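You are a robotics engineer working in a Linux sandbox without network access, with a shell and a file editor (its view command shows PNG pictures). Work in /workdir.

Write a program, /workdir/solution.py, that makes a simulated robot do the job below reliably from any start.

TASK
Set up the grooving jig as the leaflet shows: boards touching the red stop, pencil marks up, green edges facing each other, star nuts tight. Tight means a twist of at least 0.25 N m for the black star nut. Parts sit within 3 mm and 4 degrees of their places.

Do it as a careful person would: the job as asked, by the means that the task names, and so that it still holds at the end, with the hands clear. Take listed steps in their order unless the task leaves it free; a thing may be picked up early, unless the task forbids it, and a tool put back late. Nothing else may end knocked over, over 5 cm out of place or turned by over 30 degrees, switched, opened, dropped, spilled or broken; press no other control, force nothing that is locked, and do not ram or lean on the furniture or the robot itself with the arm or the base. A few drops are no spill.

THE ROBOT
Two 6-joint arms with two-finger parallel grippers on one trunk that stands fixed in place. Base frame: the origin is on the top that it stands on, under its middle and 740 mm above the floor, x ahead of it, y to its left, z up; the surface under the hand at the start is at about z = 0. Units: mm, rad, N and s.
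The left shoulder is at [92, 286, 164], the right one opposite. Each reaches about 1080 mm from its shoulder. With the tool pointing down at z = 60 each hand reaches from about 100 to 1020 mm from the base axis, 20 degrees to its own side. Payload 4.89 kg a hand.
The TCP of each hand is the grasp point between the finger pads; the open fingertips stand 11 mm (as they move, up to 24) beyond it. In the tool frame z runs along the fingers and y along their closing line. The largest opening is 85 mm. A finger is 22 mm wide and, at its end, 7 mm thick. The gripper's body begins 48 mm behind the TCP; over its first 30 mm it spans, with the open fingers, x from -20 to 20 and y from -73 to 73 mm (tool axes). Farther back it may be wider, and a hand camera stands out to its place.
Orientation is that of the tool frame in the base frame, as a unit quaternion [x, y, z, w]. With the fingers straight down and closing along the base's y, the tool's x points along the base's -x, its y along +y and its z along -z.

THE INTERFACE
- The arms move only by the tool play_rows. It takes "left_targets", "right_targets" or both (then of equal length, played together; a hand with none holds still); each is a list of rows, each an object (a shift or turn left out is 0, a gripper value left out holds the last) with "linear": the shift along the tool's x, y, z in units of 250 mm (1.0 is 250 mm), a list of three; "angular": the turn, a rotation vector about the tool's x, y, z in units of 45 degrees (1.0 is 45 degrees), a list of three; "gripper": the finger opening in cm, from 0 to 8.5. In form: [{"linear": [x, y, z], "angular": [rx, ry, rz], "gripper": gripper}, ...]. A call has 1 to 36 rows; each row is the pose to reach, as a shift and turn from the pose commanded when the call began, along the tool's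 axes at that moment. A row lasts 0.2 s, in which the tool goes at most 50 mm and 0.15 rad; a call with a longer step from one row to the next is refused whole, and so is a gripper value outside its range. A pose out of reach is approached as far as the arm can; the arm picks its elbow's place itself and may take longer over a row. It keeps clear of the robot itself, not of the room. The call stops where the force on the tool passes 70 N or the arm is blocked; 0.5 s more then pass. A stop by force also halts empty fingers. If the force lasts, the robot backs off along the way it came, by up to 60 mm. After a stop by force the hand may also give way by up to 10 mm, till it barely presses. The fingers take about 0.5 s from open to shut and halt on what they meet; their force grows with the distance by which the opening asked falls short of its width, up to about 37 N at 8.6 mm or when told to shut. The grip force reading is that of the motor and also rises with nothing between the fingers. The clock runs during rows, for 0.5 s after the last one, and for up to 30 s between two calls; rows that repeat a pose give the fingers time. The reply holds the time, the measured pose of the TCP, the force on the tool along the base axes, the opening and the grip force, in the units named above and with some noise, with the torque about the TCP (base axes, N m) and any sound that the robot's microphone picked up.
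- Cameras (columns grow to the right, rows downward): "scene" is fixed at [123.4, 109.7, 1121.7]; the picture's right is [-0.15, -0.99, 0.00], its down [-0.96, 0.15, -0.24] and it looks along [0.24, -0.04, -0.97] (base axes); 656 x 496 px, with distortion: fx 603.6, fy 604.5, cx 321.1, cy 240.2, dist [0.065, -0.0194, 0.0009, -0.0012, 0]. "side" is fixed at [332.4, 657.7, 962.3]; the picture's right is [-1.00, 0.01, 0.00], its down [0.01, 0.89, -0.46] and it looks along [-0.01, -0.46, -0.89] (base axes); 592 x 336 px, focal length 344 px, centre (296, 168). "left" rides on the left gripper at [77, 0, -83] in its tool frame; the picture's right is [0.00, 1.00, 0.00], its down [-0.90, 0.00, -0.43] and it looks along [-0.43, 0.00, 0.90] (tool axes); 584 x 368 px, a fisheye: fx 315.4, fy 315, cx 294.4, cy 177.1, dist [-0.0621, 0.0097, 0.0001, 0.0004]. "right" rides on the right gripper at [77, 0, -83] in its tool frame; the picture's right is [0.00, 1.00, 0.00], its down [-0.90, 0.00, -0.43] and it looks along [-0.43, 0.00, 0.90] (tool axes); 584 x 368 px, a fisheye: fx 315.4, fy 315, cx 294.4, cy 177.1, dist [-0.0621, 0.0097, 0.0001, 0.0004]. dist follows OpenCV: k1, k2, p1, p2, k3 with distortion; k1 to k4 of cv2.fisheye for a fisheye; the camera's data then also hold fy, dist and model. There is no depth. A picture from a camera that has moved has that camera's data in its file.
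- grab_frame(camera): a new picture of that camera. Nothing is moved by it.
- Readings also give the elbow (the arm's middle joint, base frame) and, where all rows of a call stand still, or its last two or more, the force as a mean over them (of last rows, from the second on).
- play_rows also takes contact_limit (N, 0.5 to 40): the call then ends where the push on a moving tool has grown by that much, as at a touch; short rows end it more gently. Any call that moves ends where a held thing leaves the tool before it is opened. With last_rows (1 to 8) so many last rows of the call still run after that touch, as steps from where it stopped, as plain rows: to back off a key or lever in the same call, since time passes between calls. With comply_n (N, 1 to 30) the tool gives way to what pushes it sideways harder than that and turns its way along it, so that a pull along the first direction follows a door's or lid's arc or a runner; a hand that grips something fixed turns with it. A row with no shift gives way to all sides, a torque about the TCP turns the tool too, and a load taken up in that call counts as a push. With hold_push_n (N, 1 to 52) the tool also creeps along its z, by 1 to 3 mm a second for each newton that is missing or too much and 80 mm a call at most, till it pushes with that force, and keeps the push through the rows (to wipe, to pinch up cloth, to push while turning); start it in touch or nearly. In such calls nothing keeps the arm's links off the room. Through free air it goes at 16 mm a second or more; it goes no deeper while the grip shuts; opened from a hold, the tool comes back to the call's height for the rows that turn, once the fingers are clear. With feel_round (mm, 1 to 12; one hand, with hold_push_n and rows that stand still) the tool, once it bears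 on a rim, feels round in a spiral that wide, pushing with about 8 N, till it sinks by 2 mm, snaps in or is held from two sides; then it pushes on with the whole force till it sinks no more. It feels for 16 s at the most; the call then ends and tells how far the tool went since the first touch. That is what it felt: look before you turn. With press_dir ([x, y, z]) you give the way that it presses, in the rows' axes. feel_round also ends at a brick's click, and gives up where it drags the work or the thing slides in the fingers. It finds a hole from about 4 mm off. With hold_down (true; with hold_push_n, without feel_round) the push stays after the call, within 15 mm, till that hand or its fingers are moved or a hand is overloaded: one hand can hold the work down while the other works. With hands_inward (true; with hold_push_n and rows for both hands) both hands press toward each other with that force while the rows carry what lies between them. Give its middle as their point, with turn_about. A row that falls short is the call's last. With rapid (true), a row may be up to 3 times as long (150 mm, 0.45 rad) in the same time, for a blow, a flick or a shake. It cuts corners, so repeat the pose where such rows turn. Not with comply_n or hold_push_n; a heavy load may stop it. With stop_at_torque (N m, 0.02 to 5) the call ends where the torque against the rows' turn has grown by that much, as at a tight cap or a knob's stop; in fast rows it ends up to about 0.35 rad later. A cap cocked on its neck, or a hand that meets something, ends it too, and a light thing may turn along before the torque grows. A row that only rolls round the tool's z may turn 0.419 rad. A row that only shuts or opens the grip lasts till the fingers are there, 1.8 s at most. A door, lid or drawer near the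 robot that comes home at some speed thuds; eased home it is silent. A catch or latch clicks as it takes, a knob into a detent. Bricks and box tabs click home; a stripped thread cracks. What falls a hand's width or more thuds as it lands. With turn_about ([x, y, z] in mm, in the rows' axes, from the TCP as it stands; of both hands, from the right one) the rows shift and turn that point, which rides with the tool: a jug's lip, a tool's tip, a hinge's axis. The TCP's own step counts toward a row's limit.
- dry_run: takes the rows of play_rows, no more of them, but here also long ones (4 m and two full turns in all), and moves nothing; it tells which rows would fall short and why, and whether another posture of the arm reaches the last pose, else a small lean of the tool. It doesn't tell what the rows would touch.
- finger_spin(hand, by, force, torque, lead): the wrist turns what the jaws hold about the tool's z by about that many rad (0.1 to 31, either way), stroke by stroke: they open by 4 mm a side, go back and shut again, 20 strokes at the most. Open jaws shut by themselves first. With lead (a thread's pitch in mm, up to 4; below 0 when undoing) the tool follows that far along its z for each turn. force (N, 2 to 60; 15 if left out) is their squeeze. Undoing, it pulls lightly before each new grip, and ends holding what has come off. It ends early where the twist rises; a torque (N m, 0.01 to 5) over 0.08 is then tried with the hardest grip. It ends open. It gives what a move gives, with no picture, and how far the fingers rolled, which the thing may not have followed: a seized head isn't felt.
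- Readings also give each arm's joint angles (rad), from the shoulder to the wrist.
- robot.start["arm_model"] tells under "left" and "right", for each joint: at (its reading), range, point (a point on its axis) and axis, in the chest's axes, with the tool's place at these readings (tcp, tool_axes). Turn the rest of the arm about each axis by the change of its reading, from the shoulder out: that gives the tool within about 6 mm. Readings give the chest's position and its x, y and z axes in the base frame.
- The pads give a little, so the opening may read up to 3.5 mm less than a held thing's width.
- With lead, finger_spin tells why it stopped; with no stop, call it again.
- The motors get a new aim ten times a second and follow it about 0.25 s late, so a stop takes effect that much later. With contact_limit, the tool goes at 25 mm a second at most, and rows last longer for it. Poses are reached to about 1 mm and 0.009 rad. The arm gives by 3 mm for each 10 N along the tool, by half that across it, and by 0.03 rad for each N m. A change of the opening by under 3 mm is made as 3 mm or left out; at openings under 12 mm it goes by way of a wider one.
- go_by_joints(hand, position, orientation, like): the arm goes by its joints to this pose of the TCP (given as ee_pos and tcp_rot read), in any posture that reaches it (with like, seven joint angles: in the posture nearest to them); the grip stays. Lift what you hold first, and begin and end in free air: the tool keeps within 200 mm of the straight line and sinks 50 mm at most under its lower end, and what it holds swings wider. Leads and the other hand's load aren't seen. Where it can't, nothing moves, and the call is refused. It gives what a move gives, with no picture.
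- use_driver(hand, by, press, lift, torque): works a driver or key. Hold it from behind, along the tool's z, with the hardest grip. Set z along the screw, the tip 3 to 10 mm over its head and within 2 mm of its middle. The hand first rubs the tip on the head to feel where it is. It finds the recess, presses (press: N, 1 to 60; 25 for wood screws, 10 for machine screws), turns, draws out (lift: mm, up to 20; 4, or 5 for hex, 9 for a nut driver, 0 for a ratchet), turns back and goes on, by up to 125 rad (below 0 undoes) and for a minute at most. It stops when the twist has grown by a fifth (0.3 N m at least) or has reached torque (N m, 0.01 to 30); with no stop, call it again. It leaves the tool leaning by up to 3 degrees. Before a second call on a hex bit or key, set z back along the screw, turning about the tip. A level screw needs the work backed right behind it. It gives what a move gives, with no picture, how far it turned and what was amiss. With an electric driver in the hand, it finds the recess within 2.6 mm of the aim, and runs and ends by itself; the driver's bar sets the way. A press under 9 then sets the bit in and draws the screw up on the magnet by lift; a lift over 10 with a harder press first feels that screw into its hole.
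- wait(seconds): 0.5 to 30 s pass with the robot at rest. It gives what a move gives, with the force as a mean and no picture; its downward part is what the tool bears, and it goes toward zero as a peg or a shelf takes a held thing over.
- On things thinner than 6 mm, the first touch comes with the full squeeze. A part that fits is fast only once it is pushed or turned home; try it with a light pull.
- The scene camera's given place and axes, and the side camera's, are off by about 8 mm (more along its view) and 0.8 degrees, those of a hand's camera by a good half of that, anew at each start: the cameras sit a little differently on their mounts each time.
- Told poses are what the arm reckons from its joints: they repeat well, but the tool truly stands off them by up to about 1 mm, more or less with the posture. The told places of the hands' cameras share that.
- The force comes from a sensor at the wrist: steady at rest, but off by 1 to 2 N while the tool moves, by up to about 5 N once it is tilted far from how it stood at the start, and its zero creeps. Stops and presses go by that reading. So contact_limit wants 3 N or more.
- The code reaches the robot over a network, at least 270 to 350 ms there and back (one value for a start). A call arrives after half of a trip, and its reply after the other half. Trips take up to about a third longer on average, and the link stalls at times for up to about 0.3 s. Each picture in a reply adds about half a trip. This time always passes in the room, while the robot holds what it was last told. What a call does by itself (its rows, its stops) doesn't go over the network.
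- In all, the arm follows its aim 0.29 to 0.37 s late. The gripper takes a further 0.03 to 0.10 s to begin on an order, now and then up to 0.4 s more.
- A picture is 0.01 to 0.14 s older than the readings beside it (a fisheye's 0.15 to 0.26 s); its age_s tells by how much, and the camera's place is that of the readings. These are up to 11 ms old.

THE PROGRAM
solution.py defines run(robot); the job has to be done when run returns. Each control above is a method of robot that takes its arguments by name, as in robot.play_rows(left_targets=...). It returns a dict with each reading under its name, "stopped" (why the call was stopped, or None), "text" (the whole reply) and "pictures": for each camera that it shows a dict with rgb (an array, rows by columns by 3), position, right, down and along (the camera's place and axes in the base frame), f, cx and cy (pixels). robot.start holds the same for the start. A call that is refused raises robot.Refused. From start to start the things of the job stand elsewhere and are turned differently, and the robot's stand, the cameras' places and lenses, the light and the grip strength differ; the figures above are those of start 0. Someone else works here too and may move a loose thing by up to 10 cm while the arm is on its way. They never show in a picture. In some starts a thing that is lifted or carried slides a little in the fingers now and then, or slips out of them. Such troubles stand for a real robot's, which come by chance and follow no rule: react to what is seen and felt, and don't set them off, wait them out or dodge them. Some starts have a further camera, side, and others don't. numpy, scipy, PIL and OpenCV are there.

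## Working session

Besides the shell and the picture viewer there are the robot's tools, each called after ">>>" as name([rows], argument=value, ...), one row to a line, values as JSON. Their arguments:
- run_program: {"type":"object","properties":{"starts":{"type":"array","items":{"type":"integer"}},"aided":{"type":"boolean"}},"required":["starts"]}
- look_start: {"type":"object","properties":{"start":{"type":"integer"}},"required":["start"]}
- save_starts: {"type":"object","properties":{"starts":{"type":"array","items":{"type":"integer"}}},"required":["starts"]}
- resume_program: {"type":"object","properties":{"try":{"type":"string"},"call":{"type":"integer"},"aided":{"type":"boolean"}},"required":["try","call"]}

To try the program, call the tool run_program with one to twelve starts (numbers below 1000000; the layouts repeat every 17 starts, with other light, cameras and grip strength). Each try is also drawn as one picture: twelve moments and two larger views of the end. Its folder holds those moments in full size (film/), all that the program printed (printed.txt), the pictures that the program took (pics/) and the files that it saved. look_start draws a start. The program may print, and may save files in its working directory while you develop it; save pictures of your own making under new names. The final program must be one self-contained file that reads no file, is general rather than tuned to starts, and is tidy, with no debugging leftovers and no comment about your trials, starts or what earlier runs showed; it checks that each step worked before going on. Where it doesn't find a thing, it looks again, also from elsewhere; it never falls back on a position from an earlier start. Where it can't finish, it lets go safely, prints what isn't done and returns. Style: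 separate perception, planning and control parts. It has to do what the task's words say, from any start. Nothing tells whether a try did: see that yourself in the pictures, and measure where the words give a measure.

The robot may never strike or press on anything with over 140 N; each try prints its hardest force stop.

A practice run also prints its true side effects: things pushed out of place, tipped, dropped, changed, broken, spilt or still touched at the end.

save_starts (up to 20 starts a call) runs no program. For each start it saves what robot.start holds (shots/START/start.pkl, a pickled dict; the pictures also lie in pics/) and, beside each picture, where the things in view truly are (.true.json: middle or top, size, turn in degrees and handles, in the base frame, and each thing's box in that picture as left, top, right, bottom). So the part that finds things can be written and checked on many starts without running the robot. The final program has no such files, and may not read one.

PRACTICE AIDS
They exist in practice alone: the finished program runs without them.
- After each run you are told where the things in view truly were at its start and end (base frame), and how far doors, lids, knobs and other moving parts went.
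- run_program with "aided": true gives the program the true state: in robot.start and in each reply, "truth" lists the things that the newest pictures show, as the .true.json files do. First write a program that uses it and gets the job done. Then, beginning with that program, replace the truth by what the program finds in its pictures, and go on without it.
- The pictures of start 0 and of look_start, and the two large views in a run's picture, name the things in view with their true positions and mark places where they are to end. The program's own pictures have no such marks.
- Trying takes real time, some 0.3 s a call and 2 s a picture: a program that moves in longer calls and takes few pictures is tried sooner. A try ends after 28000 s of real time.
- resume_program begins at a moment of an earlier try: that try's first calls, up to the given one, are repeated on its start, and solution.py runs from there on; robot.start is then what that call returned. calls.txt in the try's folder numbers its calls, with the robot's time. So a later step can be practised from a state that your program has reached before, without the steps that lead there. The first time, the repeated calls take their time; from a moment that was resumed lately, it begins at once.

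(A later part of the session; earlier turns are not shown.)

```bash
cd /workdir && cat src/b_percep.py
```

```text
# ======================================================================================
# Perception
# ======================================================================================

class Lens:
    """A hand's fisheye camera; `correction` is the shift, turn and zoom by which it is off its told place."""

    def __init__(self, data):
        self.focal = np.array([data["f"], data["fy"]], float)
        self.centre = np.array([data["cx"], data["cy"]], float)
        self.terms = np.array(data["dist"], float)
        self.correction = np.zeros(7)
        self.calibrated = False
        self.table_tint = np.ones(3, np.float32)
        rows, columns = np.indices(data["rgb"].shape[:2])
        self.all_rays = self.rays(np.stack([columns, rows], -1)).astype(np.float32)

    def bend(self, angle):
        square = angle * angle
        k1, k2, k3, k4 = self.terms
        return angle * (1 + square * (k1 + square * (k2 + square * (k3 + square * k4)))) * (1 + self.correction[6])

    def pixels(self, points):
        radius = np.hypot(points[..., 0], points[..., 1]) + 1e-9
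        scale = self.bend(np.minimum(np.arctan2(radius, points[..., 2]), 1.6)) / radius
        return self.centre + self.focal * points[..., :2] * scale[..., None]

    def rays(self, pixels):
        plane = (np.asarray(pixels, float) - self.centre) / self.focal
        radius = length(plane) + 1e-9
        angles = np.linspace(0, 1.5, 600)
        angle = np.interp(radius, self.bend(angles), angles)
        return np.concatenate([plane * (np.sin(angle) / radius)[..., None], np.cos(angle)[..., None]], -1)


class Picture:
    """A hand camera's picture, its colours taken relative to the grey table."""

    def __init__(self, data, lens, tool, gap, arm_balls):
        self.lens, self.tool, self.gap, self.arm_balls = lens, tool, gap, arm_balls
        self.told = np.eye(4)
        self.told[:3] = np.array([data["right"], data["down"], data["along"], data["position"]], float).T
        self.told[:3, :3] = Rotation.from_matrix(self.told[:3, :3]).as_matrix()
        self.raw = np.asarray(data["rgb"], np.float32)
        self.masks = {}

    @property
    def pose(self):
        return self.told @ rigid(self.lens.correction[:3], self.lens.correction[3:6])

    @property
    def eye(self):
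        return self.pose[:3, 3]

    @cached_property
    def rgb(self):
        return cv2.GaussianBlur(self.raw, (0, 0), 0.6) / self.lens.table_tint

    def project(self, points):
        return self.lens.pixels(carry(inverse(self.pose), points))

    def rays(self, pixels):
        return self.lens.rays(pixels) @ self.pose[:3, :3].T

    def on_level(self, pixels, height):
        rays = self.rays(pixels)
        return self.eye + rays * ((height - self.eye[2]) / np.minimum(rays[..., 2], -1e-3))[..., None]

    def covered_by(self, frame, blocks, margin):
        """1 at the pixels that these boxes, given in `frame`, cover."""
        camera = inverse(frame) @ self.pose
        pace = 1 / (self.lens.all_rays[::2, ::2] @ camera[:3, :3].T.astype(np.float32) + np.float32(1e-7))
        covered = np.zeros(pace.shape[:2], bool)
        for low, high in (np.asarray(blocks) - camera[:3, 3]).astype(np.float32):
            enter = [np.minimum(low[k] * pace[..., k], high[k] * pace[..., k]) for k in range(3)]
            leave = [np.maximum(low[k] * pace[..., k], high[k] * pace[..., k]) for k in range(3)]
            covered |= np.maximum(np.maximum.reduce(enter), 0) < np.minimum.reduce(leave)
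        return cv2.dilate(cv2.resize(covered.astype(np.uint8), self.raw.shape[1::-1]), disc(margin))

    @property
    def clear(self):
        """1 where neither the robot nor the lens's rim hides the view."""
        margin = 3 if self.lens.calibrated else 18
        if margin not in self.masks:
            rays = self.lens.all_rays[::4, ::4] @ self.pose[:3, :3].T
            offsets, radii = self.arm_balls[:, :3] - self.eye, self.arm_balls[:, 3]
            arms = (rays @ unit(offsets).T > np.sqrt(np.maximum(1 - (radii / length(offsets)) ** 2, 0.3))).any(2)
            hidden = cv2.dilate(cv2.resize(arms.astype(np.uint8), self.raw.shape[1::-1]), disc(4))
            hidden |= self.covered_by(self.tool, hand_blocks(self.gap), margin) | (self.lens.all_rays[..., 2] < 0.5)
            self.masks[margin] = np.pad(1 - hidden[2:-2, 2:-2], 2).astype(np.float32)
        return self.masks[margin]

    def sees(self, points):
        return sample(self.clear, self.project(points)) > 0.99


def disc(radius):
    return cv2.getStructuringElement(cv2.MORPH_ELLIPSE, (2 * radius + 1, 2 * radius + 1))


def sample(image, pixels, outside=0.0):
    """The image's values at these pixels, of any shape."""
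    flat = np.asarray(pixels, np.float32).reshape(-1, 2)
    count = len(flat)
    grid = np.pad(flat, ((0, -count % 1024 if count else 1024), (0, 0))).reshape(-1, 1024, 2)
    values = cv2.remap(image, grid, None, cv2.INTER_LINEAR, borderValue=(outside,) * 4)
    return values.reshape((-1,) + image.shape[2:])[:count].reshape(np.shape(pixels)[:-1] + image.shape[2:])


# ---------------------------------------------------------------------------- colours

# 100 x the logarithms of red / green and of green / blue, with the table at zero.
HUES = {"grey": (0, 0), "plywood": (15, 30), "maple": (10, 18), "walnut": (30, 20), "beech": (26, 42),
        "green": (-52, 46), "red": (93, 30), "brass": (30, 105)}
HUE_SPREADS = {"grey": 7, "plywood": 7, "maple": 6, "walnut": 9, "beech": 8, "green": 25, "red": 25, "brass": 28}


def hue_of(rgb):
    logs = 100 * np.log(np.maximum(rgb, 0) + 2)
    return logs[..., :2] - logs[..., 1:]


def likeness(rgb, material):
    """From 0 to 1: how well these colours go with the material."""
    return np.exp(-0.5 * ((hue_of(rgb) - HUES[material]) ** 2).sum(-1) / HUE_SPREADS[material] ** 2)


def learn_table_tint(pictures):
    """Finds the colour of the table, the commonest near-grey one, for the lens of these pictures."""
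    grid = np.mgrid[100:560:6, -600:600:6, 0:1].reshape(3, -1).T
    hues = np.concatenate([hue_of(sample(cv2.blur(picture.raw, (5, 5)), picture.project(grid[picture.sees(grid)])))
                           for picture in pictures])
    counts, reds, blues = np.histogram2d(*hues.T, bins=40, range=((-20, 20), (-20, 20)))
    red, blue = np.unravel_index(ndimage.gaussian_filter(counts, 1.5).argmax(), counts.shape)
    red, blue = np.median(hues[length(hues - (reds[red], blues[blue])) < 5], 0)
    pictures[0].lens.table_tint = np.exp(np.array([red, 0, -blue]) / 100).astype(np.float32)


# ---------------------------------------------------------------------------- edges

@dataclass
class Edges:
    """Points on a thing's edges, in its own frame, with the material on their inner side."""
    points: np.ndarray
    along: np.ndarray
    outward: np.ndarray
    material: str
    solid_below: bool = False    # the edge of a top face, with a side face under it

    def only(self, chosen):
        solid_below = np.resize(self.solid_below, chosen.shape)[chosen]
        return Edges(self.points[chosen], self.along[chosen], self.outward[chosen], self.material, solid_below)


def outline_edges(corners, height, material, spacing=5.0):
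    """The edges of a level face whose corners run anticlockwise."""
    corners = np.c_[np.asarray(corners, float), np.full(len(corners), height)]
    points, along = [], []
    for start, end in zip(corners, np.roll(corners, -1, 0)):
        span = length(end - start)
        places = np.linspace(2, span - 2, max(int(span / spacing), 2))
        points.append(start + places[:, None] * (end - start) / span)
        along.append(np.tile((end - start) / span, (len(places), 1)))
    along = np.concatenate(along)
    return Edges(np.concatenate(points), along, np.cross(along, UP), material, True)


def circle_edges(centres, radius, material, hole=False, count=16):
    radial = np.tile(heading(np.arange(count) * 2 * np.pi / count), (len(centres), 1))
    points = np.repeat(np.asarray(centres, float), count, 0) + radius * radial
    return Edges(points, np.cross(UP, radial), -radial if hole else radial, material)


def rectangle(low_x, high_x, half_width):
    return [(low_x, -half_width), (high_x, -half_width), (high_x, half_width), (low_x, half_width)]


@dataclass
class Sighting:
    """Edge points that were found in a picture."""
    picture: Picture
    points: np.ndarray
    pixels: np.ndarray
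    normals: np.ndarray
    weights: np.ndarray
    sought: int

    def misses(self, pose):
        return ((self.picture.project(carry(pose, self.points)) - self.pixels) * self.normals).sum(1)


def seek_edges(picture, pose, edges, reach, hidden=None):
    """Looks across each edge, `reach` pixels either way, for the step that the material ends at."""
    points, rotation = carry(pose, edges.points), pose[:3, :3]
    pixels = picture.project(points)
    along = unit(picture.project(points + 0.5 * edges.along @ rotation.T) - pixels)
    normals = along[:, ::-1] * (1, -1)
    outward = edges.outward @ rotation.T
    normals *= np.sign(((picture.project(points + 0.5 * outward) - pixels) * normals).sum(1))[:, None]
    clear = picture.clear if hidden is None else picture.clear * (1 - hidden)
    seen = (sample(clear, pixels) > 0.99) & (sample(clear, pixels + 2 * normals) > 0.99)
    points, pixels, along, normals, outward = (a[seen] for a in (points, pixels, along, normals, outward))

    steps = np.arange(-round(2 * reach) - 5, round(2 * reach) + 6) / 2
    line = pixels[:, None] + steps[:, None] * normals[:, None]
    profile = sum(sample(picture.rgb, line + side * along[:, None]) for side in (-1, 0, 1)) / 3
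    slope, inner, outer = profile[:, 6:-4] - profile[:, 4:-6], profile[:, :-10], profile[:, 10:]
    steps, line = steps[5:-5], line[:, 5:-5]
    strength = edge_strength(slope, inner, outer, edges.material)
    shows_side = ((unit(picture.eye - points) * outward).sum(1) > 0.1) & np.resize(edges.solid_below, seen.shape)[seen]
    strength[shows_side] = np.maximum(-slope[shows_side].mean(2), 0)
    peak = np.zeros_like(strength, bool)
    peak[:, 1:-1] = (strength[:, 1:-1] >= strength[:, :-2]) & (strength[:, 1:-1] > strength[:, 2:])
    contrast = strength / (np.maximum(inner, outer).mean(2) + 20)
    score = peak * np.minimum(contrast / 0.12, 1 + contrast) * likeness(inner, edges.material) * sample(clear, line)
    best = (score * np.exp(-0.5 * (steps / reach) ** 2)).argmax(1).clip(1, len(steps) - 2)
    rows = np.arange(len(best))
    before, top, after = (strength[rows, best + k] for k in (-1, 0, 1))
    offsets = steps[best] + 0.25 * np.clip((after - before) / (2 * top - before - after + 1e-6), -1, 1)
    found = score[rows, best] > 0.12
    return Sighting(picture, edges.points[seen][found], (pixels + offsets[:, None] * normals)[found], normals[found],
                    np.minimum(score[rows, best], 1)[found], int(seen.sum()))


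def edge_strength(slope, inner, outer, material):
    if material == "grey":
        return np.maximum(slope[..., 0] - slope[..., 2], 0)
    return length(slope + 1.5 * (slope - slope.mean(-1, keepdims=True))) / np.sqrt(3)


def solve_robustly(sightings, place, start, spreads, scale):
    """Gauss-Newton on the edges' misses; `place` turns the unknowns into a pose, `spreads` hold them near `start`."""
    weights = np.concatenate([sighting.weights for sighting in sightings])

    def misses(values):
        pose = place(values)
        return np.concatenate([sighting.misses(pose) for sighting in sightings])

    values, centre = (np.array(v, float) for v in start)
    nudges = np.diag(spreads) * 1e-3
    here = misses(values)
    slopes = np.stack([(misses(values + nudge) - here) * 1e3 for nudge in nudges], 1)
    step = np.zeros(len(values))
    for width in (3, 2, 1.4, 1, 1, 1):
        trust = weights / (1 + ((here + slopes @ step) / (width * scale)) ** 2) ** 2 / max(scale, 0.7) ** 2
        step = np.linalg.solve((slopes.T * trust) @ slopes + np.eye(len(values)),
                               (centre - values) / spreads - (slopes.T * trust) @ here)
    values += step * spreads
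    return values, misses(values)


# ---------------------------------------------------------------------------- the jig

def stud_edges(eye, foot):
    """The outlines of the studs as seen from `eye`, above the height `foot` to which they are covered."""
    radius, top = STUD_RADIUS - 0.2, STUD_HEIGHT - 1.3
    points, along, outward = [], [], []
    for stud in STUDS:
        away = unit((stud - eye) * (1, 1, 0))
        side = np.cross(UP, away)
        if length((stud - eye)[:2]) / (eye[2] - top) * (top - foot) > 4:
            for sign, height in itertools.product((-1, 1), np.arange(foot + 2, top - 1, 4)):
                points.append(stud + sign * radius * side + height * UP)
                along.append(UP)
                outward.append(sign * side)
        for angle in np.linspace(-1.3, 1.3, 7):
            radial = np.cos(angle) * away + np.sin(angle) * side
            for direction, height in ((radial, top), (-radial, 0.0))[:1 if foot else 2]:
                points.append(stud + radius * direction + height * UP)
                along.append(np.cross(UP, direction))
                outward.append(direction)
    return Edges(np.array(points), np.array(along), np.array(outward), "grey")


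JIG_EDGES = [outline_edges(rectangle(-JIG_HALF[0], *JIG_HALF), 0, "plywood"),
             outline_edges(rectangle(STOP_FACE, STOP_BACK, STOP_HALF - 0.2), STOP_HEIGHT, "red"),
             circle_edges(SCREWS, 3.6, "grey")]


def calibrate(pictures, jig):
    """Fits the lens's correction and the jig's pose to pictures of the bare jig, the first of them from high up.

    Returns the jig's pose and the share of its edges that lie where they then should."""
    lens = pictures[0].lens

    def place(values):
        lens.correction = values[4:]
        return level(*values[:4])

    centre = np.r_[jig[:2, 3], JIG_TOP, yaw_of(jig), np.zeros(7)]
    spreads = np.array([15, 15, 0.15, 0.05, 5, 5, 9, 0.008, 0.008, 0.008, 0.003])
    values, count = centre, len(pictures)
    for used, reach in ((1, 25), (1, 10), (2, 25), (count, 16), (count, 8), (count, 4), (count, 2.5), (count, 2.5)):
        jig, lens.calibrated = place(values), reach < 5
        sightings = []
        for picture in pictures[:used]:
            model = JIG_EDGES + [stud_edges(carry(inverse(jig), picture.eye), 0)] if reach <= 8 else JIG_EDGES[:2]
            sightings += [seek_edges(picture, jig, edges, reach) for edges in model]
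        values, misses = solve_robustly(sightings, place, (values, centre), spreads, max(reach / 4, 0.5))
    return place(values), (abs(misses) < 1).sum() / max(sum(sighting.sought for sighting in sightings), 1)


# ---------------------------------------------------------------------------- searching the table

class Mosaic:
    """Pictures laid on one level of the table, for finding shapes by their material."""

    def __init__(self, pictures, height, centre=(330, 0), half=(430, 800), cell=3.0):
        self.cell, self.height = cell, height
        xs, ys = (np.arange(middle - span, middle + span, cell) for middle, span in zip(centre, half))
        self.points = np.stack(np.meshgrid(xs, ys, [height], indexing="ij"), -1)[:, :, 0]
        self.layers = []
        for picture in pictures:
            pixels = picture.project(self.points)
            steepness = unit(picture.eye - self.points)[..., 2]
            weight = sample(picture.clear, pixels) * (steepness > 0.5) * steepness ** 6
            self.layers.append((sample(picture.rgb, pixels), weight.astype(np.float32)))
        self.weight = sum(weight for _, weight in self.layers) + 1e-6

    def blend(self, measure):
        return sum(measure(rgb, weight > 0) * weight for rgb, weight in self.layers) / self.weight

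    def evidence(self, material):
        """+1 where the material shows, -1 where another does, 0 where nothing is seen."""
        measure = {"paper": paper_likeness}.get(material, lambda rgb, seen: np.minimum(2 * likeness(rgb, material), 1))
        return self.blend(lambda rgb, seen: 2 * measure(rgb, seen) - 1).astype(np.float32)

    def match(self, patches, yaws):
        """The best score and yaw at each cell, for a shape made of (material, test on x and y, weight) patches."""
        reach = np.arange(-80, 81) * self.cell
        offsets = np.stack(np.meshgrid(reach, reach, [0], indexing="ij"), -1)[:, :, 0]
        evidence = {material: self.evidence(material) for material in {patch[0] for patch in patches}}
        best, best_yaw = np.full(self.weight.shape, -np.inf), np.zeros(self.weight.shape)
        for yaw in yaws:
            local = carry(level(yaw=-yaw), offsets)
            kernels = dict.fromkeys(evidence, 0)
            for material, test, weight in patches:
                inside = test(local[..., 0], local[..., 1])
                kernels[material] = kernels[material] + weight * inside / inside.sum()
            score = sum(cv2.filter2D(evidence[material], -1, kernel.astype(np.float32), borderType=cv2.BORDER_CONSTANT)
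                        for material, kernel in kernels.items())
            best_yaw[score > best] = yaw
            best = np.maximum(best, score)
        return best, best_yaw

    def peaks(self, scores, least, apart, count):
        """The cells with the highest scores, best first."""
        scores, cells = scores.copy(), []
        while len(cells) < count and scores.max() > least:
            cells.append(np.unravel_index(scores.argmax(), scores.shape))
            scores[apart(cells[-1])] = -np.inf
        return cells

    def find(self, patches, half, period, least, count, step=np.radians(4), around=0.0):
        """The poses at which a shape of about this half length and width lies."""
        scores, yaws = self.match(patches, around + np.arange(-period / 2, period / 2, step))

        def pose(cell):
            return level(*self.points[cell], yaws[cell])

        def apart(cell):
            return (abs(carry(inverse(pose(cell)), self.points)[..., :2]) < np.multiply(half, 1.7)).all(-1)

        return [pose(cell) for cell in self.peaks(scores, least, apart, count)]


def box_test(half_length, half_width, middle=(0, 0)):
    return lambda x, y: (abs(x - middle[0]) <= half_length) & (abs(y - middle[1]) <= half_width)


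def slab_patches(material, half_length, half_width):
    """A rectangle of the material with none of it along its sides or beyond its ends."""
    return [(material, box_test(half_length, half_width), 0.6),
            (material, lambda x, y: (abs(x) <= half_length) & (abs(abs(y) - half_width - 8) <= 4), -0.25),
            (material, lambda x, y: (abs(y) <= half_width) & (abs(abs(x) - half_length - 8) <= 6), -0.15)]


def table_brightness(rgb, seen):
    """How bright the grey table is in these colours, or would be, judged by the wood."""
    brightness = rgb.mean(-1)
    values = np.r_[brightness[seen & (likeness(rgb, "grey") > 0.5)],
                   brightness[seen & (likeness(rgb, "plywood") > 0.5)] / 1.31]
    return np.percentile(values, 60) if len(values) else 128.0


def paper_likeness(rgb, seen):
    pale = length(hue_of(rgb) - (2, 5)) < 9
    return pale * np.clip((rgb.mean(-1) / table_brightness(rgb, seen) - 1.05) / 0.15, 0, 1)


def find_jig(pictures):
    stop = ("red", box_test((STOP_BACK - STOP_FACE) / 2, STOP_HALF, ((STOP_FACE + STOP_BACK) / 2, 0)), 0.4)
    found = Mosaic(pictures, JIG_TOP, cell=4).find(slab_patches("plywood", *JIG_HALF) + [stop], JIG_HALF, 2 * np.pi, 0.75, 1)
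    return found[0] if found else None


def find_leaflet(pictures, jig):
    """The middle of the leaflet's lower edge; its x points away from the robot."""
    half = LEAFLET_WIDTH / 2
    patches = [("paper", box_test(8, half, (10, 0)), 0.4), ("paper", box_test(8, half, (-10, 0)), -0.4),
               ("paper", lambda x, y: (abs(x - 10) <= 8) & (abs(abs(y) - half - 14) <= 10), -0.2)]
    mosaic = Mosaic(pictures, 0.0, jig[:2, 3] + (260, 0), (150, 520))
    found = mosaic.find(patches, (50, half), np.radians(24), 0.3, 1, np.radians(1))
    return found[0] if found else None


# ---------------------------------------------------------------------------- flat parts

def flat_edges(kind):
    """The edges that run along the part, and those that tell how far along it lies."""
    half, side = kind.length / 2, kind.width / 2
    corners = rectangle(-half, half, side)
    if kind is BOARD:
        corners = [(-half, -21), (-144.2, -19), (-144.2, -side), (144.2, -side), (144.2, -19), (half, -21)]
        corners += [(x, -y) for x, y in corners[::-1]]
    if kind is RAIL:
        corners[:2] = [(x, y + GREEN_BAND) for x, y in corners[:2]]
    outline = outline_edges(corners, 0, kind.material, 4)
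    if kind is RAIL:
        outline.solid_below = outline.outward[:, 1] > -0.5
    lengthwise = abs(outline.along[:, 0]) > 0.7
    model = [outline.only(lengthwise), outline.only(~lengthwise)]
    if kind.hole_offset:
        centres = [(-kind.hole_offset, 0, 0), (kind.hole_offset, 0, 0)]
        model.append(circle_edges(centres, HOLE_RADIUS, kind.material, hole=True, count=24))
    return model


def fit_flat(kind, pictures, guess, spreads, reaches, covers=()):
    """Moves `guess` till the part's edges lie on those in the pictures, where the parts in `covers` don't hide them.

    `spreads` tell how far it may shift along and turn about its own axes.
    Returns the pose and the share of its edges that were found there."""
    def place(values):
        return guess @ rigid(values[:3], values[3:])

    model, values = flat_edges(kind), np.zeros(6)
    hidden = [cover_of(picture, covers) for picture in pictures]
    for reach in reaches:
        groups = [[seek_edges(picture, place(values), edges, reach, cover) for picture, cover in zip(pictures, hidden)]
                  for edges in model]
        values, _ = solve_robustly(sum(groups, []), place, (values, np.zeros(6)), np.array(spreads), max(reach / 4, 0.5))
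    pose = place(values)
    counts = np.array([np.sum([((abs(one.misses(pose)) < 1.2).sum(), one.sought) for one in group], 0) for group in groups])
    weights = np.minimum(counts[:, 1], 8) * (2, 1, 1)[:len(counts)]
    return pose, weights @ (counts[:, 0] / np.maximum(counts[:, 1], 1)) / max(weights.sum(), 16)


def mark_contrast(kind, pictures, pose):
    """Above zero if the part lies the way round that `pose` says, below if the other way; zero if that can't be seen."""
    material, spots = kind.mark
    sides = []
    for turn in (0, np.pi):
        points = carry(pose @ level(yaw=turn), spots)
        total = weights = 0.0
        for picture in pictures:
            pixels = picture.project(points)
            weight = sample(picture.clear, pixels) * unit(picture.eye - points)[:, 2] ** 4 / length(picture.eye - points) ** 2
            colours = sample(picture.rgb, pixels)
            shows = likeness(colours, material)
            if material == kind.material:
                beside = np.maximum(*(sample(picture.rgb, picture.project(points + side * pose[:3, 1])).mean(-1) for side in (-10, 10)))
                shows = np.clip((colours.mean(-1) / (beside + 1) - 0.6) / 0.3, 0, 1)
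            total, weights = total + (weight * shows).sum(), weights + weight.sum()
        sides.append(total / weights if weights > 0 else 0.5)
    return sides[0] - sides[1]


def right_way_round(kind, pictures, pose):
    return pose @ level(yaw=np.pi) if kind.mark and mark_contrast(kind, pictures, pose) < 0 else pose


def fit_lying(kind, pictures, guess):
    """Fits a flat part that lies on the table or, failing that, on top of something."""
    flat = level(*guess[:2, 3], kind.thickness, yaw_of(guess))
    fits = [fit_flat(kind, pictures, flat, (10, 10, 1e-3, 1e-5, 1e-5, 0.06), (10, 5, 2.5, 2.5))]
    if fits[0][1] < 0.7:
        starts = [guess] + [shifted(flat, rise * UP) @ rigid(turn=(0, slope / kind.length, 0)) for rise, slope in
                            ((18, 0), (34, 0), (50, 0), (14, 28), (14, -28), (28, 56), (28, -56), (42, 36), (42, -36))]
        for start in starts:
            pose, share = fit_flat(kind, pictures, start, (15, 15, 10, 0.15, 0.1, 0.08), (24, 12, 6, 3, 2.5))
            fits.append((pose, share - 0.05))
    return max(fits, key=lambda fit: fit[1])


def find_flat(kind, pictures, count, height, **region):
    """Up to `count` parts of this kind with their tops near `height`: (pose, how well it shows) pairs."""
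    half = (kind.length / 2, kind.width / 2 - (GREEN_BAND / 2 if kind is RAIL else 0))
    found = []
    for pose in Mosaic(pictures, height, **region).find(slab_patches(kind.material, *half), half, np.pi, 0.35, count):
        views = [picture for picture in pictures if picture.sees(carry(pose, [(x, 0, 0) for x in (-60, 0, 60)])).any()]
        if kind is RAIL:
            ways = [pose @ level(yaw=turn) @ level(y=-GREEN_BAND / 2) for turn in (0, np.pi)]
            fits = [fit for fit in (fit_lying(kind, views, way) for way in ways) if mark_contrast(kind, views, fit[0]) > 0.2]
        else:
            fits = [fit_lying(kind, views, pose)] if views else []
        found += [(right_way_round(kind, views, pose), share) for pose, share in sorted(fits, key=lambda fit: -fit[1])[:1]]
    return found


def fit_held_flat(kind, picture, guess):
    """Fits a flat part between the fingers, where it may have slid or swung."""
    def fit(start):
        return fit_flat(kind, [picture], start, (6, 1.5, 2.5, 0.01, 0.06, 0.012), (12, 6, 3, 2.5))

    best = fit(guess)
    if best[1] < 0.7:
        pads = picture.tool @ rigid((0, 0, tip_reach(kind.width) - 5))
        for swing, slide in itertools.product(np.radians(np.arange(-35, 36, 7)), (0, -14, 14, -30, 30)):
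            pose, share = fit(pads @ rigid(turn=(0, swing, 0)) @ inverse(pads) @ guess @ level(x=slide))
            best = max(best, (pose, share - 0.05), key=lambda fit: fit[1])
    return best


def cover_of(picture, parts, margin=3):
    """True at the pixels that these parts hide."""
    masks = [picture.covered_by(part.pose, [part.kind.block], margin) for part in parts]
    return np.any(masks, 0) if masks else np.zeros(picture.raw.shape[:2], bool)


def fit_jig(picture, guess, parts):
    """The jig's pose in one picture, with these parts in or over it."""
    stack = [part.pose[2, 3] - guess[2, 3] for part in parts if part.placed and part.kind.hole_offset]
    foot = max(stack, default=0)
    hidden = cover_of(picture, parts)
    over_studs = cover_of(picture, [part for part in parts if not part.placed or part.kind is NUT])
    pose, values = guess, np.zeros(6)
    for reach in (5, 2.5, 2.5):
        sightings = [seek_edges(picture, pose, edges, reach, hidden) for edges in JIG_EDGES]
        sightings.append(seek_edges(picture, pose, stud_edges(carry(inverse(pose), picture.eye), foot), reach, over_studs))
        values, _ = solve_robustly(sightings, lambda v: guess @ rigid(v[:3], v[3:]), (values, np.zeros(6)),
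                                   np.array((1, 1, 0.5, 0.001, 0.001, 0.004)), max(reach / 4, 0.5))
        pose = guess @ rigid(values[:3], values[3:])
    return pose
```

```bash
cd /workdir && cat src/b_q_round.py
```

```text
# ---------------------------------------------------------------------------- nuts and washers

def edge_field(rgb, clear):
    """Each edge's direction as a doubled angle, about 1 long on an edge of any contrast."""
    logs = np.log(np.maximum(rgb, 0) + 20)
    logs = cv2.GaussianBlur(logs + 0.7 * (logs - logs.mean(2, keepdims=True)), (0, 0), 0.7)
    across, down = (cv2.Sobel(logs, cv2.CV_32F, dx, 1 - dx) / 8 for dx in (1, 0))
    field = np.stack([(across ** 2 - down ** 2).mean(2), (2 * across * down).mean(2)], -1)
    power = length(field)
    floor = 4 * np.median(power[clear > 0.5]) + 2e-5 if (clear > 0.5).any() else 1.0
    return field * (clear / (cv2.dilate(power, disc(2)) + floor))[..., None]


def hardware_likeness(rgb, clear):
    """Per pixel, from -1 to 1: how much it looks like black plastic, like brass, and like steel."""
    hue = hue_of(rgb)
    grey = np.exp(-0.5 * (length(hue) / 14) ** 2)
    brass = np.clip((hue[..., 1] - 50) / 20, 0, 1) * (hue[..., 0] < 55)
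    dark = np.clip((1.25 - rgb.mean(2) / table_brightness(rgb, clear > 0.5)) / 0.5, 0, 1)
    return ((2 * np.stack([grey * dark, brass, grey], -1) - 1) * clear[..., None]).astype(np.float32)


class Window:
    """A straightened cut-out of a picture round a point, in which many poses can be tried at once."""

    def __init__(self, picture, centre, half):
        self.eye, self.depth = picture.eye, length(centre - picture.eye)
        self.axes = rigid(turn=turn_between(UP, unit(centre - self.eye)))[:3, :3]
        self.cell = self.depth / picture.lens.focal[0]
        self.middle = int(half / self.cell)
        steps = np.arange(-self.middle, self.middle + 1) * self.cell
        pixels = picture.project(centre + np.stack(np.meshgrid(steps, steps), -1) @ self.axes[:, :2].T)
        rgb, clear = sample(picture.rgb, pixels), sample(picture.clear, pixels)
        self.edges, self.materials = edge_field(rgb, clear), hardware_likeness(rgb, clear)
        self.blurred = {}

    def pixels(self, poses, points):
        """Where points, given in a thing's frame, show at each of its poses."""
        local = points @ (self.axes.T @ poses[:, :3, :3]).swapaxes(1, 2) + ((poses[:, :3, 3] - self.eye) @ self.axes)[:, None]
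        return self.middle + local[..., :2] * (self.depth / self.cell / local[..., 2:])

    def on_edges(self, poses, points, along, blur):
        """How well each of these edge points lies on an edge that runs its way, within `blur` mm."""
        if blur not in self.blurred:
            width = max(blur / self.cell, 0.3)
            self.blurred[blur] = cv2.GaussianBlur(self.edges, (0, 0), width) * np.float32(np.hypot(1, width))
        pixels = self.pixels(poses, points)
        run = self.pixels(poses, points + along) - pixels
        field, (dx, dy) = sample(self.blurred[blur], pixels), np.moveaxis(run, -1, 0)
        return (field[..., 0] * (dy ** 2 - dx ** 2) - 2 * field[..., 1] * dx * dy) / (length(run) / self.cell + 1e-6)


class Drum:
    """An upright prism in a thing's frame, round or with six lobes."""

    def __init__(self, radius, top, bottom, count, lobe=0.0):
        self.radius, self.top, self.bottom = radius, top, bottom
        angles = np.arange(count) * 2 * np.pi / count
        self.ring = heading(angles) * (radius + lobe * np.cos(6 * angles))[:, None]
        self.along = (np.roll(self.ring, -1, 0) - np.roll(self.ring, 1, 0)) / 2
        self.outward = unit(np.cross(self.along, UP))

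    def hides(self, eyes, points):
        hidden = np.zeros((len(eyes), points.shape[-2]), bool)
        for height in (self.top, (self.top + self.bottom) / 2, self.bottom):
            part = (height - points[..., 2]) / (eyes[:, None, 2] - points[..., 2] + 1e-6)
            crossing = points[..., :2] + part[..., None] * (eyes[:, None, :2] - points[..., :2])
            hidden |= (part > 1e-3) & ((crossing ** 2).sum(-1) < self.radius ** 2)
        return hidden

    def edges(self, eyes):
        """Points, their steps along the edge, and their weights for each eye; inner edges count less than the outline."""
        faces_eye = eyes @ self.outward.T > (self.ring * self.outward).sum(1)
        for height, end_shows in ((self.top, eyes[:, 2] > self.top), (self.bottom, eyes[:, 2] < self.bottom)):
            yield self.ring + height * UP, self.along, np.array([0, 1, 0.5])[faces_eye + 1 * end_shows[:, None]]
        sideways = np.cross(UP, eyes) @ self.ring.T
        heights = np.linspace(self.top, self.bottom, 9)[1::2, None] * UP
        sides = np.concatenate([self.ring[pick(sideways, 1)][:, None] + heights for pick in (np.argmin, np.argmax)], 1)
        yield sides, (self.top - self.bottom) / 4 * UP, 1.0


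STAR, HUB, WASHER_RIM = Drum(18.0, -0.3, -12.5, 48, 1.8), Drum(9.5, -12.8, -24.4, 20), Drum(12.0, 0, -2, 32)
WASHER_HOLE = Drum(4.3, 0, -2, 12)
STAR_SPOTS = np.r_[heading(np.arange(12) * np.pi / 6) * 15 - 6.5 * UP, [(0, 0, -2), (0, 0, -11)]]
HUB_SPOTS = np.concatenate([heading(np.arange(6) * np.pi / 3) * 7 - depth * UP for depth in (17, 22.5)])
WASHER_SPOTS = heading(np.arange(12) * np.pi / 6) * 9


def eyes_in(window, poses):
    return ((window.eye - poses[:, :3, 3])[:, None] @ poses[:, :3, :3])[:, 0]


def nut_score(window, poses, blur):
    """About 1 where a nut at this pose explains the picture, about 0 where there is none."""
    eyes, outline = eyes_in(window, poses), 0.0
    for drum, other in ((STAR, HUB), (HUB, STAR)):
        for points, along, weights in drum.edges(eyes):
            outline = outline + (weights * ~other.hides(eyes, points) * window.on_edges(poses, points, along, blur)).sum(1)
    plastic = sample(window.materials, window.pixels(poses, STAR_SPOTS))[..., 0]
    plastic = np.where(HUB.hides(eyes, STAR_SPOTS), 0.5, plastic).mean(1)
    brass = (sample(window.materials, window.pixels(poses, HUB_SPOTS))[..., 1] * ~STAR.hides(eyes, HUB_SPOTS)).mean(1)
    return outline / 130 + 0.3 * plastic + 0.3 * brass


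def washer_score(window, poses, blur):
    """The same for a washer."""
    outline = window.on_edges(poses, WASHER_HOLE.ring, WASHER_HOLE.along, blur).sum(1)
    for points, along, weights in WASHER_RIM.edges(eyes_in(window, poses)):
        outline = outline + (weights * window.on_edges(poses, points, along, blur)).sum(1)
    return outline / 100 + 0.3 * sample(window.materials, window.pixels(poses, WASHER_SPOTS))[..., 2].mean(1)


def jitter(chance, poses, shift, turn, pivot):
    """The poses, each shifted along the base's axes and turned about its own axes through `pivot`, at random."""
    moved = poses.copy()
    moved[:, :3, :3] = poses[:, :3, :3] @ Rotation.from_rotvec(chance.normal(0, turn, (len(poses), 3))).as_matrix()
    moved[:, :3, 3] += (poses[:, :3, :3] - moved[:, :3, :3]) @ pivot + chance.normal(0, shift, (len(poses), 3))
    return moved


CLIMB_STAGES = [(100, 2.0, 2.0, 0.16), (40, 1.2, 1.2, 0.1), (12, 0.7, 0.7, 0.06), (4, 0.4, 0.35, 0.03), (1, 0.2, 0.15, 0.012)]


def climb(kind, pictures, seeds, doubt):
    """Lets the best seed poses climb the kind's score, less their `doubt`, by random steps that get finer.

    Returns the best pose and its score."""
    windows = [Window(picture, (seeds[:, :3] @ np.r_[kind.middle, 1]).mean(0), 48) for picture in pictures]
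    measure = nut_score if kind is NUT else washer_score

    def score(poses, blur):
        return np.mean([measure(window, poses, blur) for window in windows], 0) - doubt(poses)

    chance, poses = np.random.default_rng(0), seeds
    for kept, blur, shift, turn in CLIMB_STAGES:
        poses = poses[np.argsort(-score(poses, blur))[:kept]]
        count = max(400 // len(poses), 8)
        for _ in range(3):
            tries = jitter(chance, np.repeat(poses, count, 0), shift, turn, kind.middle).reshape(len(poses), count, 4, 4)
            tries[:, 0] = poses
            scores = score(tries.reshape(-1, 4, 4), blur).reshape(len(poses), count)
            poses = tries[np.arange(len(poses)), scores.argmax(1)]
    return poses[0], scores.max()


def fit_round(kind, pictures, near):
    """The pose of the nut or washer that lies within some 10 mm of `near`, in any position, and how well it shows."""
    chance = np.random.default_rng(0)
    tilts = np.r_[abs(chance.normal(0, 12, 1200)), chance.uniform(20, 60, 1600), chance.uniform(60, 180, 1200)]
    tilts = np.radians(tilts if kind is NUT else tilts[:1500])
    ways, spins = chance.uniform(0, 2 * np.pi, (2, len(tilts)))
    seeds = np.tile(np.eye(4), (len(tilts), 1, 1))
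    seeds[:, :3, :3] = Rotation.from_euler("ZYZ", np.c_[ways, tilts, spins]).as_matrix()
    seeds[:, :3, 3] = near + chance.normal(0, 4.5, (len(seeds), 3)) - seeds[:, :3, :3] @ kind.middle
    return climb(kind, pictures, seeds, lambda poses: 3 * np.minimum(1 - abs(poses[:, 2, 2]), 0.01))


def refit_round(kind, pictures, guess, axes, spreads):
    """The same near a known pose; `spreads` tell how far it may shift along and lean toward the given axes."""
    chance, count = np.random.default_rng(0), 1500
    middle, spreads = carry(guess, kind.middle), np.array(spreads, float)
    seeds = np.tile(guess, (count, 1, 1))
    leans = np.cross(guess[:3, 2], chance.normal(0, spreads[3:], (count, 3)) @ axes.T)
    spins = chance.uniform(0, np.pi / 3, (count, 1)) * guess[:3, 2]
    seeds[:, :3, :3] = (Rotation.from_rotvec(leans) * Rotation.from_rotvec(spins)).as_matrix() @ guess[:3, :3]
    seeds[:, :3, 3] = middle + chance.normal(0, spreads[:3], (count, 3)) @ axes.T - seeds[:, :3, :3] @ kind.middle

    def doubt(poses):
        off = np.c_[(poses[:, :3] @ np.r_[kind.middle, 1] - middle) @ axes, (poses[:, :3, 2] - guess[:3, 2]) @ axes]
        return 0.03 * (np.sqrt(1 + (2 * off / spreads) ** 2) - 1).sum(1)

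    pose, score = climb(kind, pictures, seeds, doubt)
    return leant(shifted(guess, pose[:3, 3] - guess[:3, 3]), pose[:3, 2]), score


def ring_scores(mosaic, inner, outer, material):
    """At each cell: how well a round thing of this material, its rim between the two radii, shows there."""
    reach = np.arange(-int(outer / mosaic.cell) - 1, int(outer / mosaic.cell) + 2) * mosaic.cell
    down, across = np.meshgrid(reach, reach, indexing="ij")
    radius, angle = np.hypot(down, across), np.arctan2(down, across)
    band = np.clip(np.minimum(radius - inner, outer - radius) / mosaic.cell + 0.5, 0, 1) * mosaic.cell / (np.pi * (inner + outer))
    face = (radius < inner) & (radius > 5)

    def measure(rgb, seen):
        field = edge_field(rgb, cv2.erode(seen.astype(np.float32), disc(3)))
        rim = sum(cv2.filter2D(field[..., k], -1, band * wave(2 * angle)) for k, wave in enumerate((np.cos, np.sin)))
        return rim + 0.4 * cv2.filter2D(hardware_likeness(rgb, seen)[..., material], -1, face / face.sum())

    return mosaic.blend(measure)


def find_round(kind, pictures, count, height, **region):
    """Up to `count` nuts or washers near `height`: (pose, how well it shows) pairs."""
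    mosaic = Mosaic(pictures, height, cell=2 if kind is NUT else 1.5, **region)
    scores = ring_scores(mosaic, 14, 23, 0) if kind is NUT else ring_scores(mosaic, 10, 14, 2)
    found = []
    for cell in mosaic.peaks(scores, 0.2, lambda cell: length(mosaic.points - mosaic.points[cell]) < 0.8 * kind.width, count):
        spot = mosaic.points[cell]
        views = [picture for picture in pictures if picture.sees(spot + heading(np.arange(5.0)) * kind.width / 2).sum() > 3]
        if views:
            found.append(fit_round(kind, sorted(views, key=lambda picture: length(picture.eye - spot))[:3], spot))
    return found


# ---------------------------------------------------------------------------- any part

LEAST_SCORES = {WASHER: 0.68, NUT: 0.68}
LEAST_SHARE = 0.6


def shows(kind, score, lenience=0.0):
    return score > LEAST_SCORES.get(kind, LEAST_SHARE) - lenience


def find_parts(kind, pictures, count, height, **region):
    """The poses of the parts of this kind that show near `height`, the clearest first."""
    found = (find_round if kind.discs else find_flat)(kind, pictures, count, height, **region)
    return [pose for pose, score in sorted(found, key=lambda fit: -fit[1]) if shows(kind, score)]


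def measure_lying(kind, pictures, guess):
    """The pose of a part near `guess`, from close views of it, or None if it isn't there."""
    pose, score = fit_round(kind, pictures, carry(guess, kind.middle)) if kind.discs else fit_lying(kind, pictures, guess)
    if kind.discs and tilt_of(pose) < (0.06 if kind is NUT else 0.1):
        pose = leant(pose, UP)
    return right_way_round(kind, pictures, pose) if shows(kind, score) else None


def measure_again(kind, picture, guess):
    """The pose of a part that was measured a moment ago, or None if it isn't there any more."""
    if kind.discs:
        pose, score = refit_round(kind, [picture], guess, np.eye(3), (2, 2, 0.5, 0.01, 0.01, 0.01))
    else:
        pose, score = fit_flat(kind, [picture], guess, (3, 3, 1e-3, 1e-5, 1e-5, 0.02), (8, 4, 2.5, 2.5))
    return pose if shows(kind, score, 0.12) else None


def measure_held(kind, picture, guess):
    """The pose of the part between the fingers, or None if it doesn't show."""
    if kind.discs:
        pose, score = refit_round(kind, [picture], guess, picture.tool[:3, :3], (2.5, 0.4, 1.5, 0.15, 0.02, 0.15))
    else:
        pose, score = fit_held_flat(kind, picture, guess)
    return pose if shows(kind, score, 0.15) else None


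def measure_placed(kind, picture, guess, covers):
    """The pose of a flat part in the jig, under the parts in `covers`, or None if it doesn't show."""
    fits = [fit_flat(kind, [picture], guess, (3, 3, 1, 0.003, 0.01, 0.01), (5, 2.5, 2.5), covers)]
    if fits[0][1] < 0.7:
        fits.append(fit_flat(kind, [picture], guess, (8, 6, 6, 0.05, 0.05, 0.04), (16, 8, 4, 2.5), covers))
    pose, share = max(fits, key=lambda fit: fit[1])
    return pose if shows(kind, share, 0.15) else None


def measure_on_stud(kind, pictures, place):
    """The pose of the washer or nut at this place or somewhat above, or None if it doesn't show."""
    pose, score = refit_round(kind, pictures, shifted(place, 2 * UP), np.eye(3), (2, 2, 8, 0.1, 0.1, 0.1))
    return pose if shows(kind, score, 0.1) else None
```

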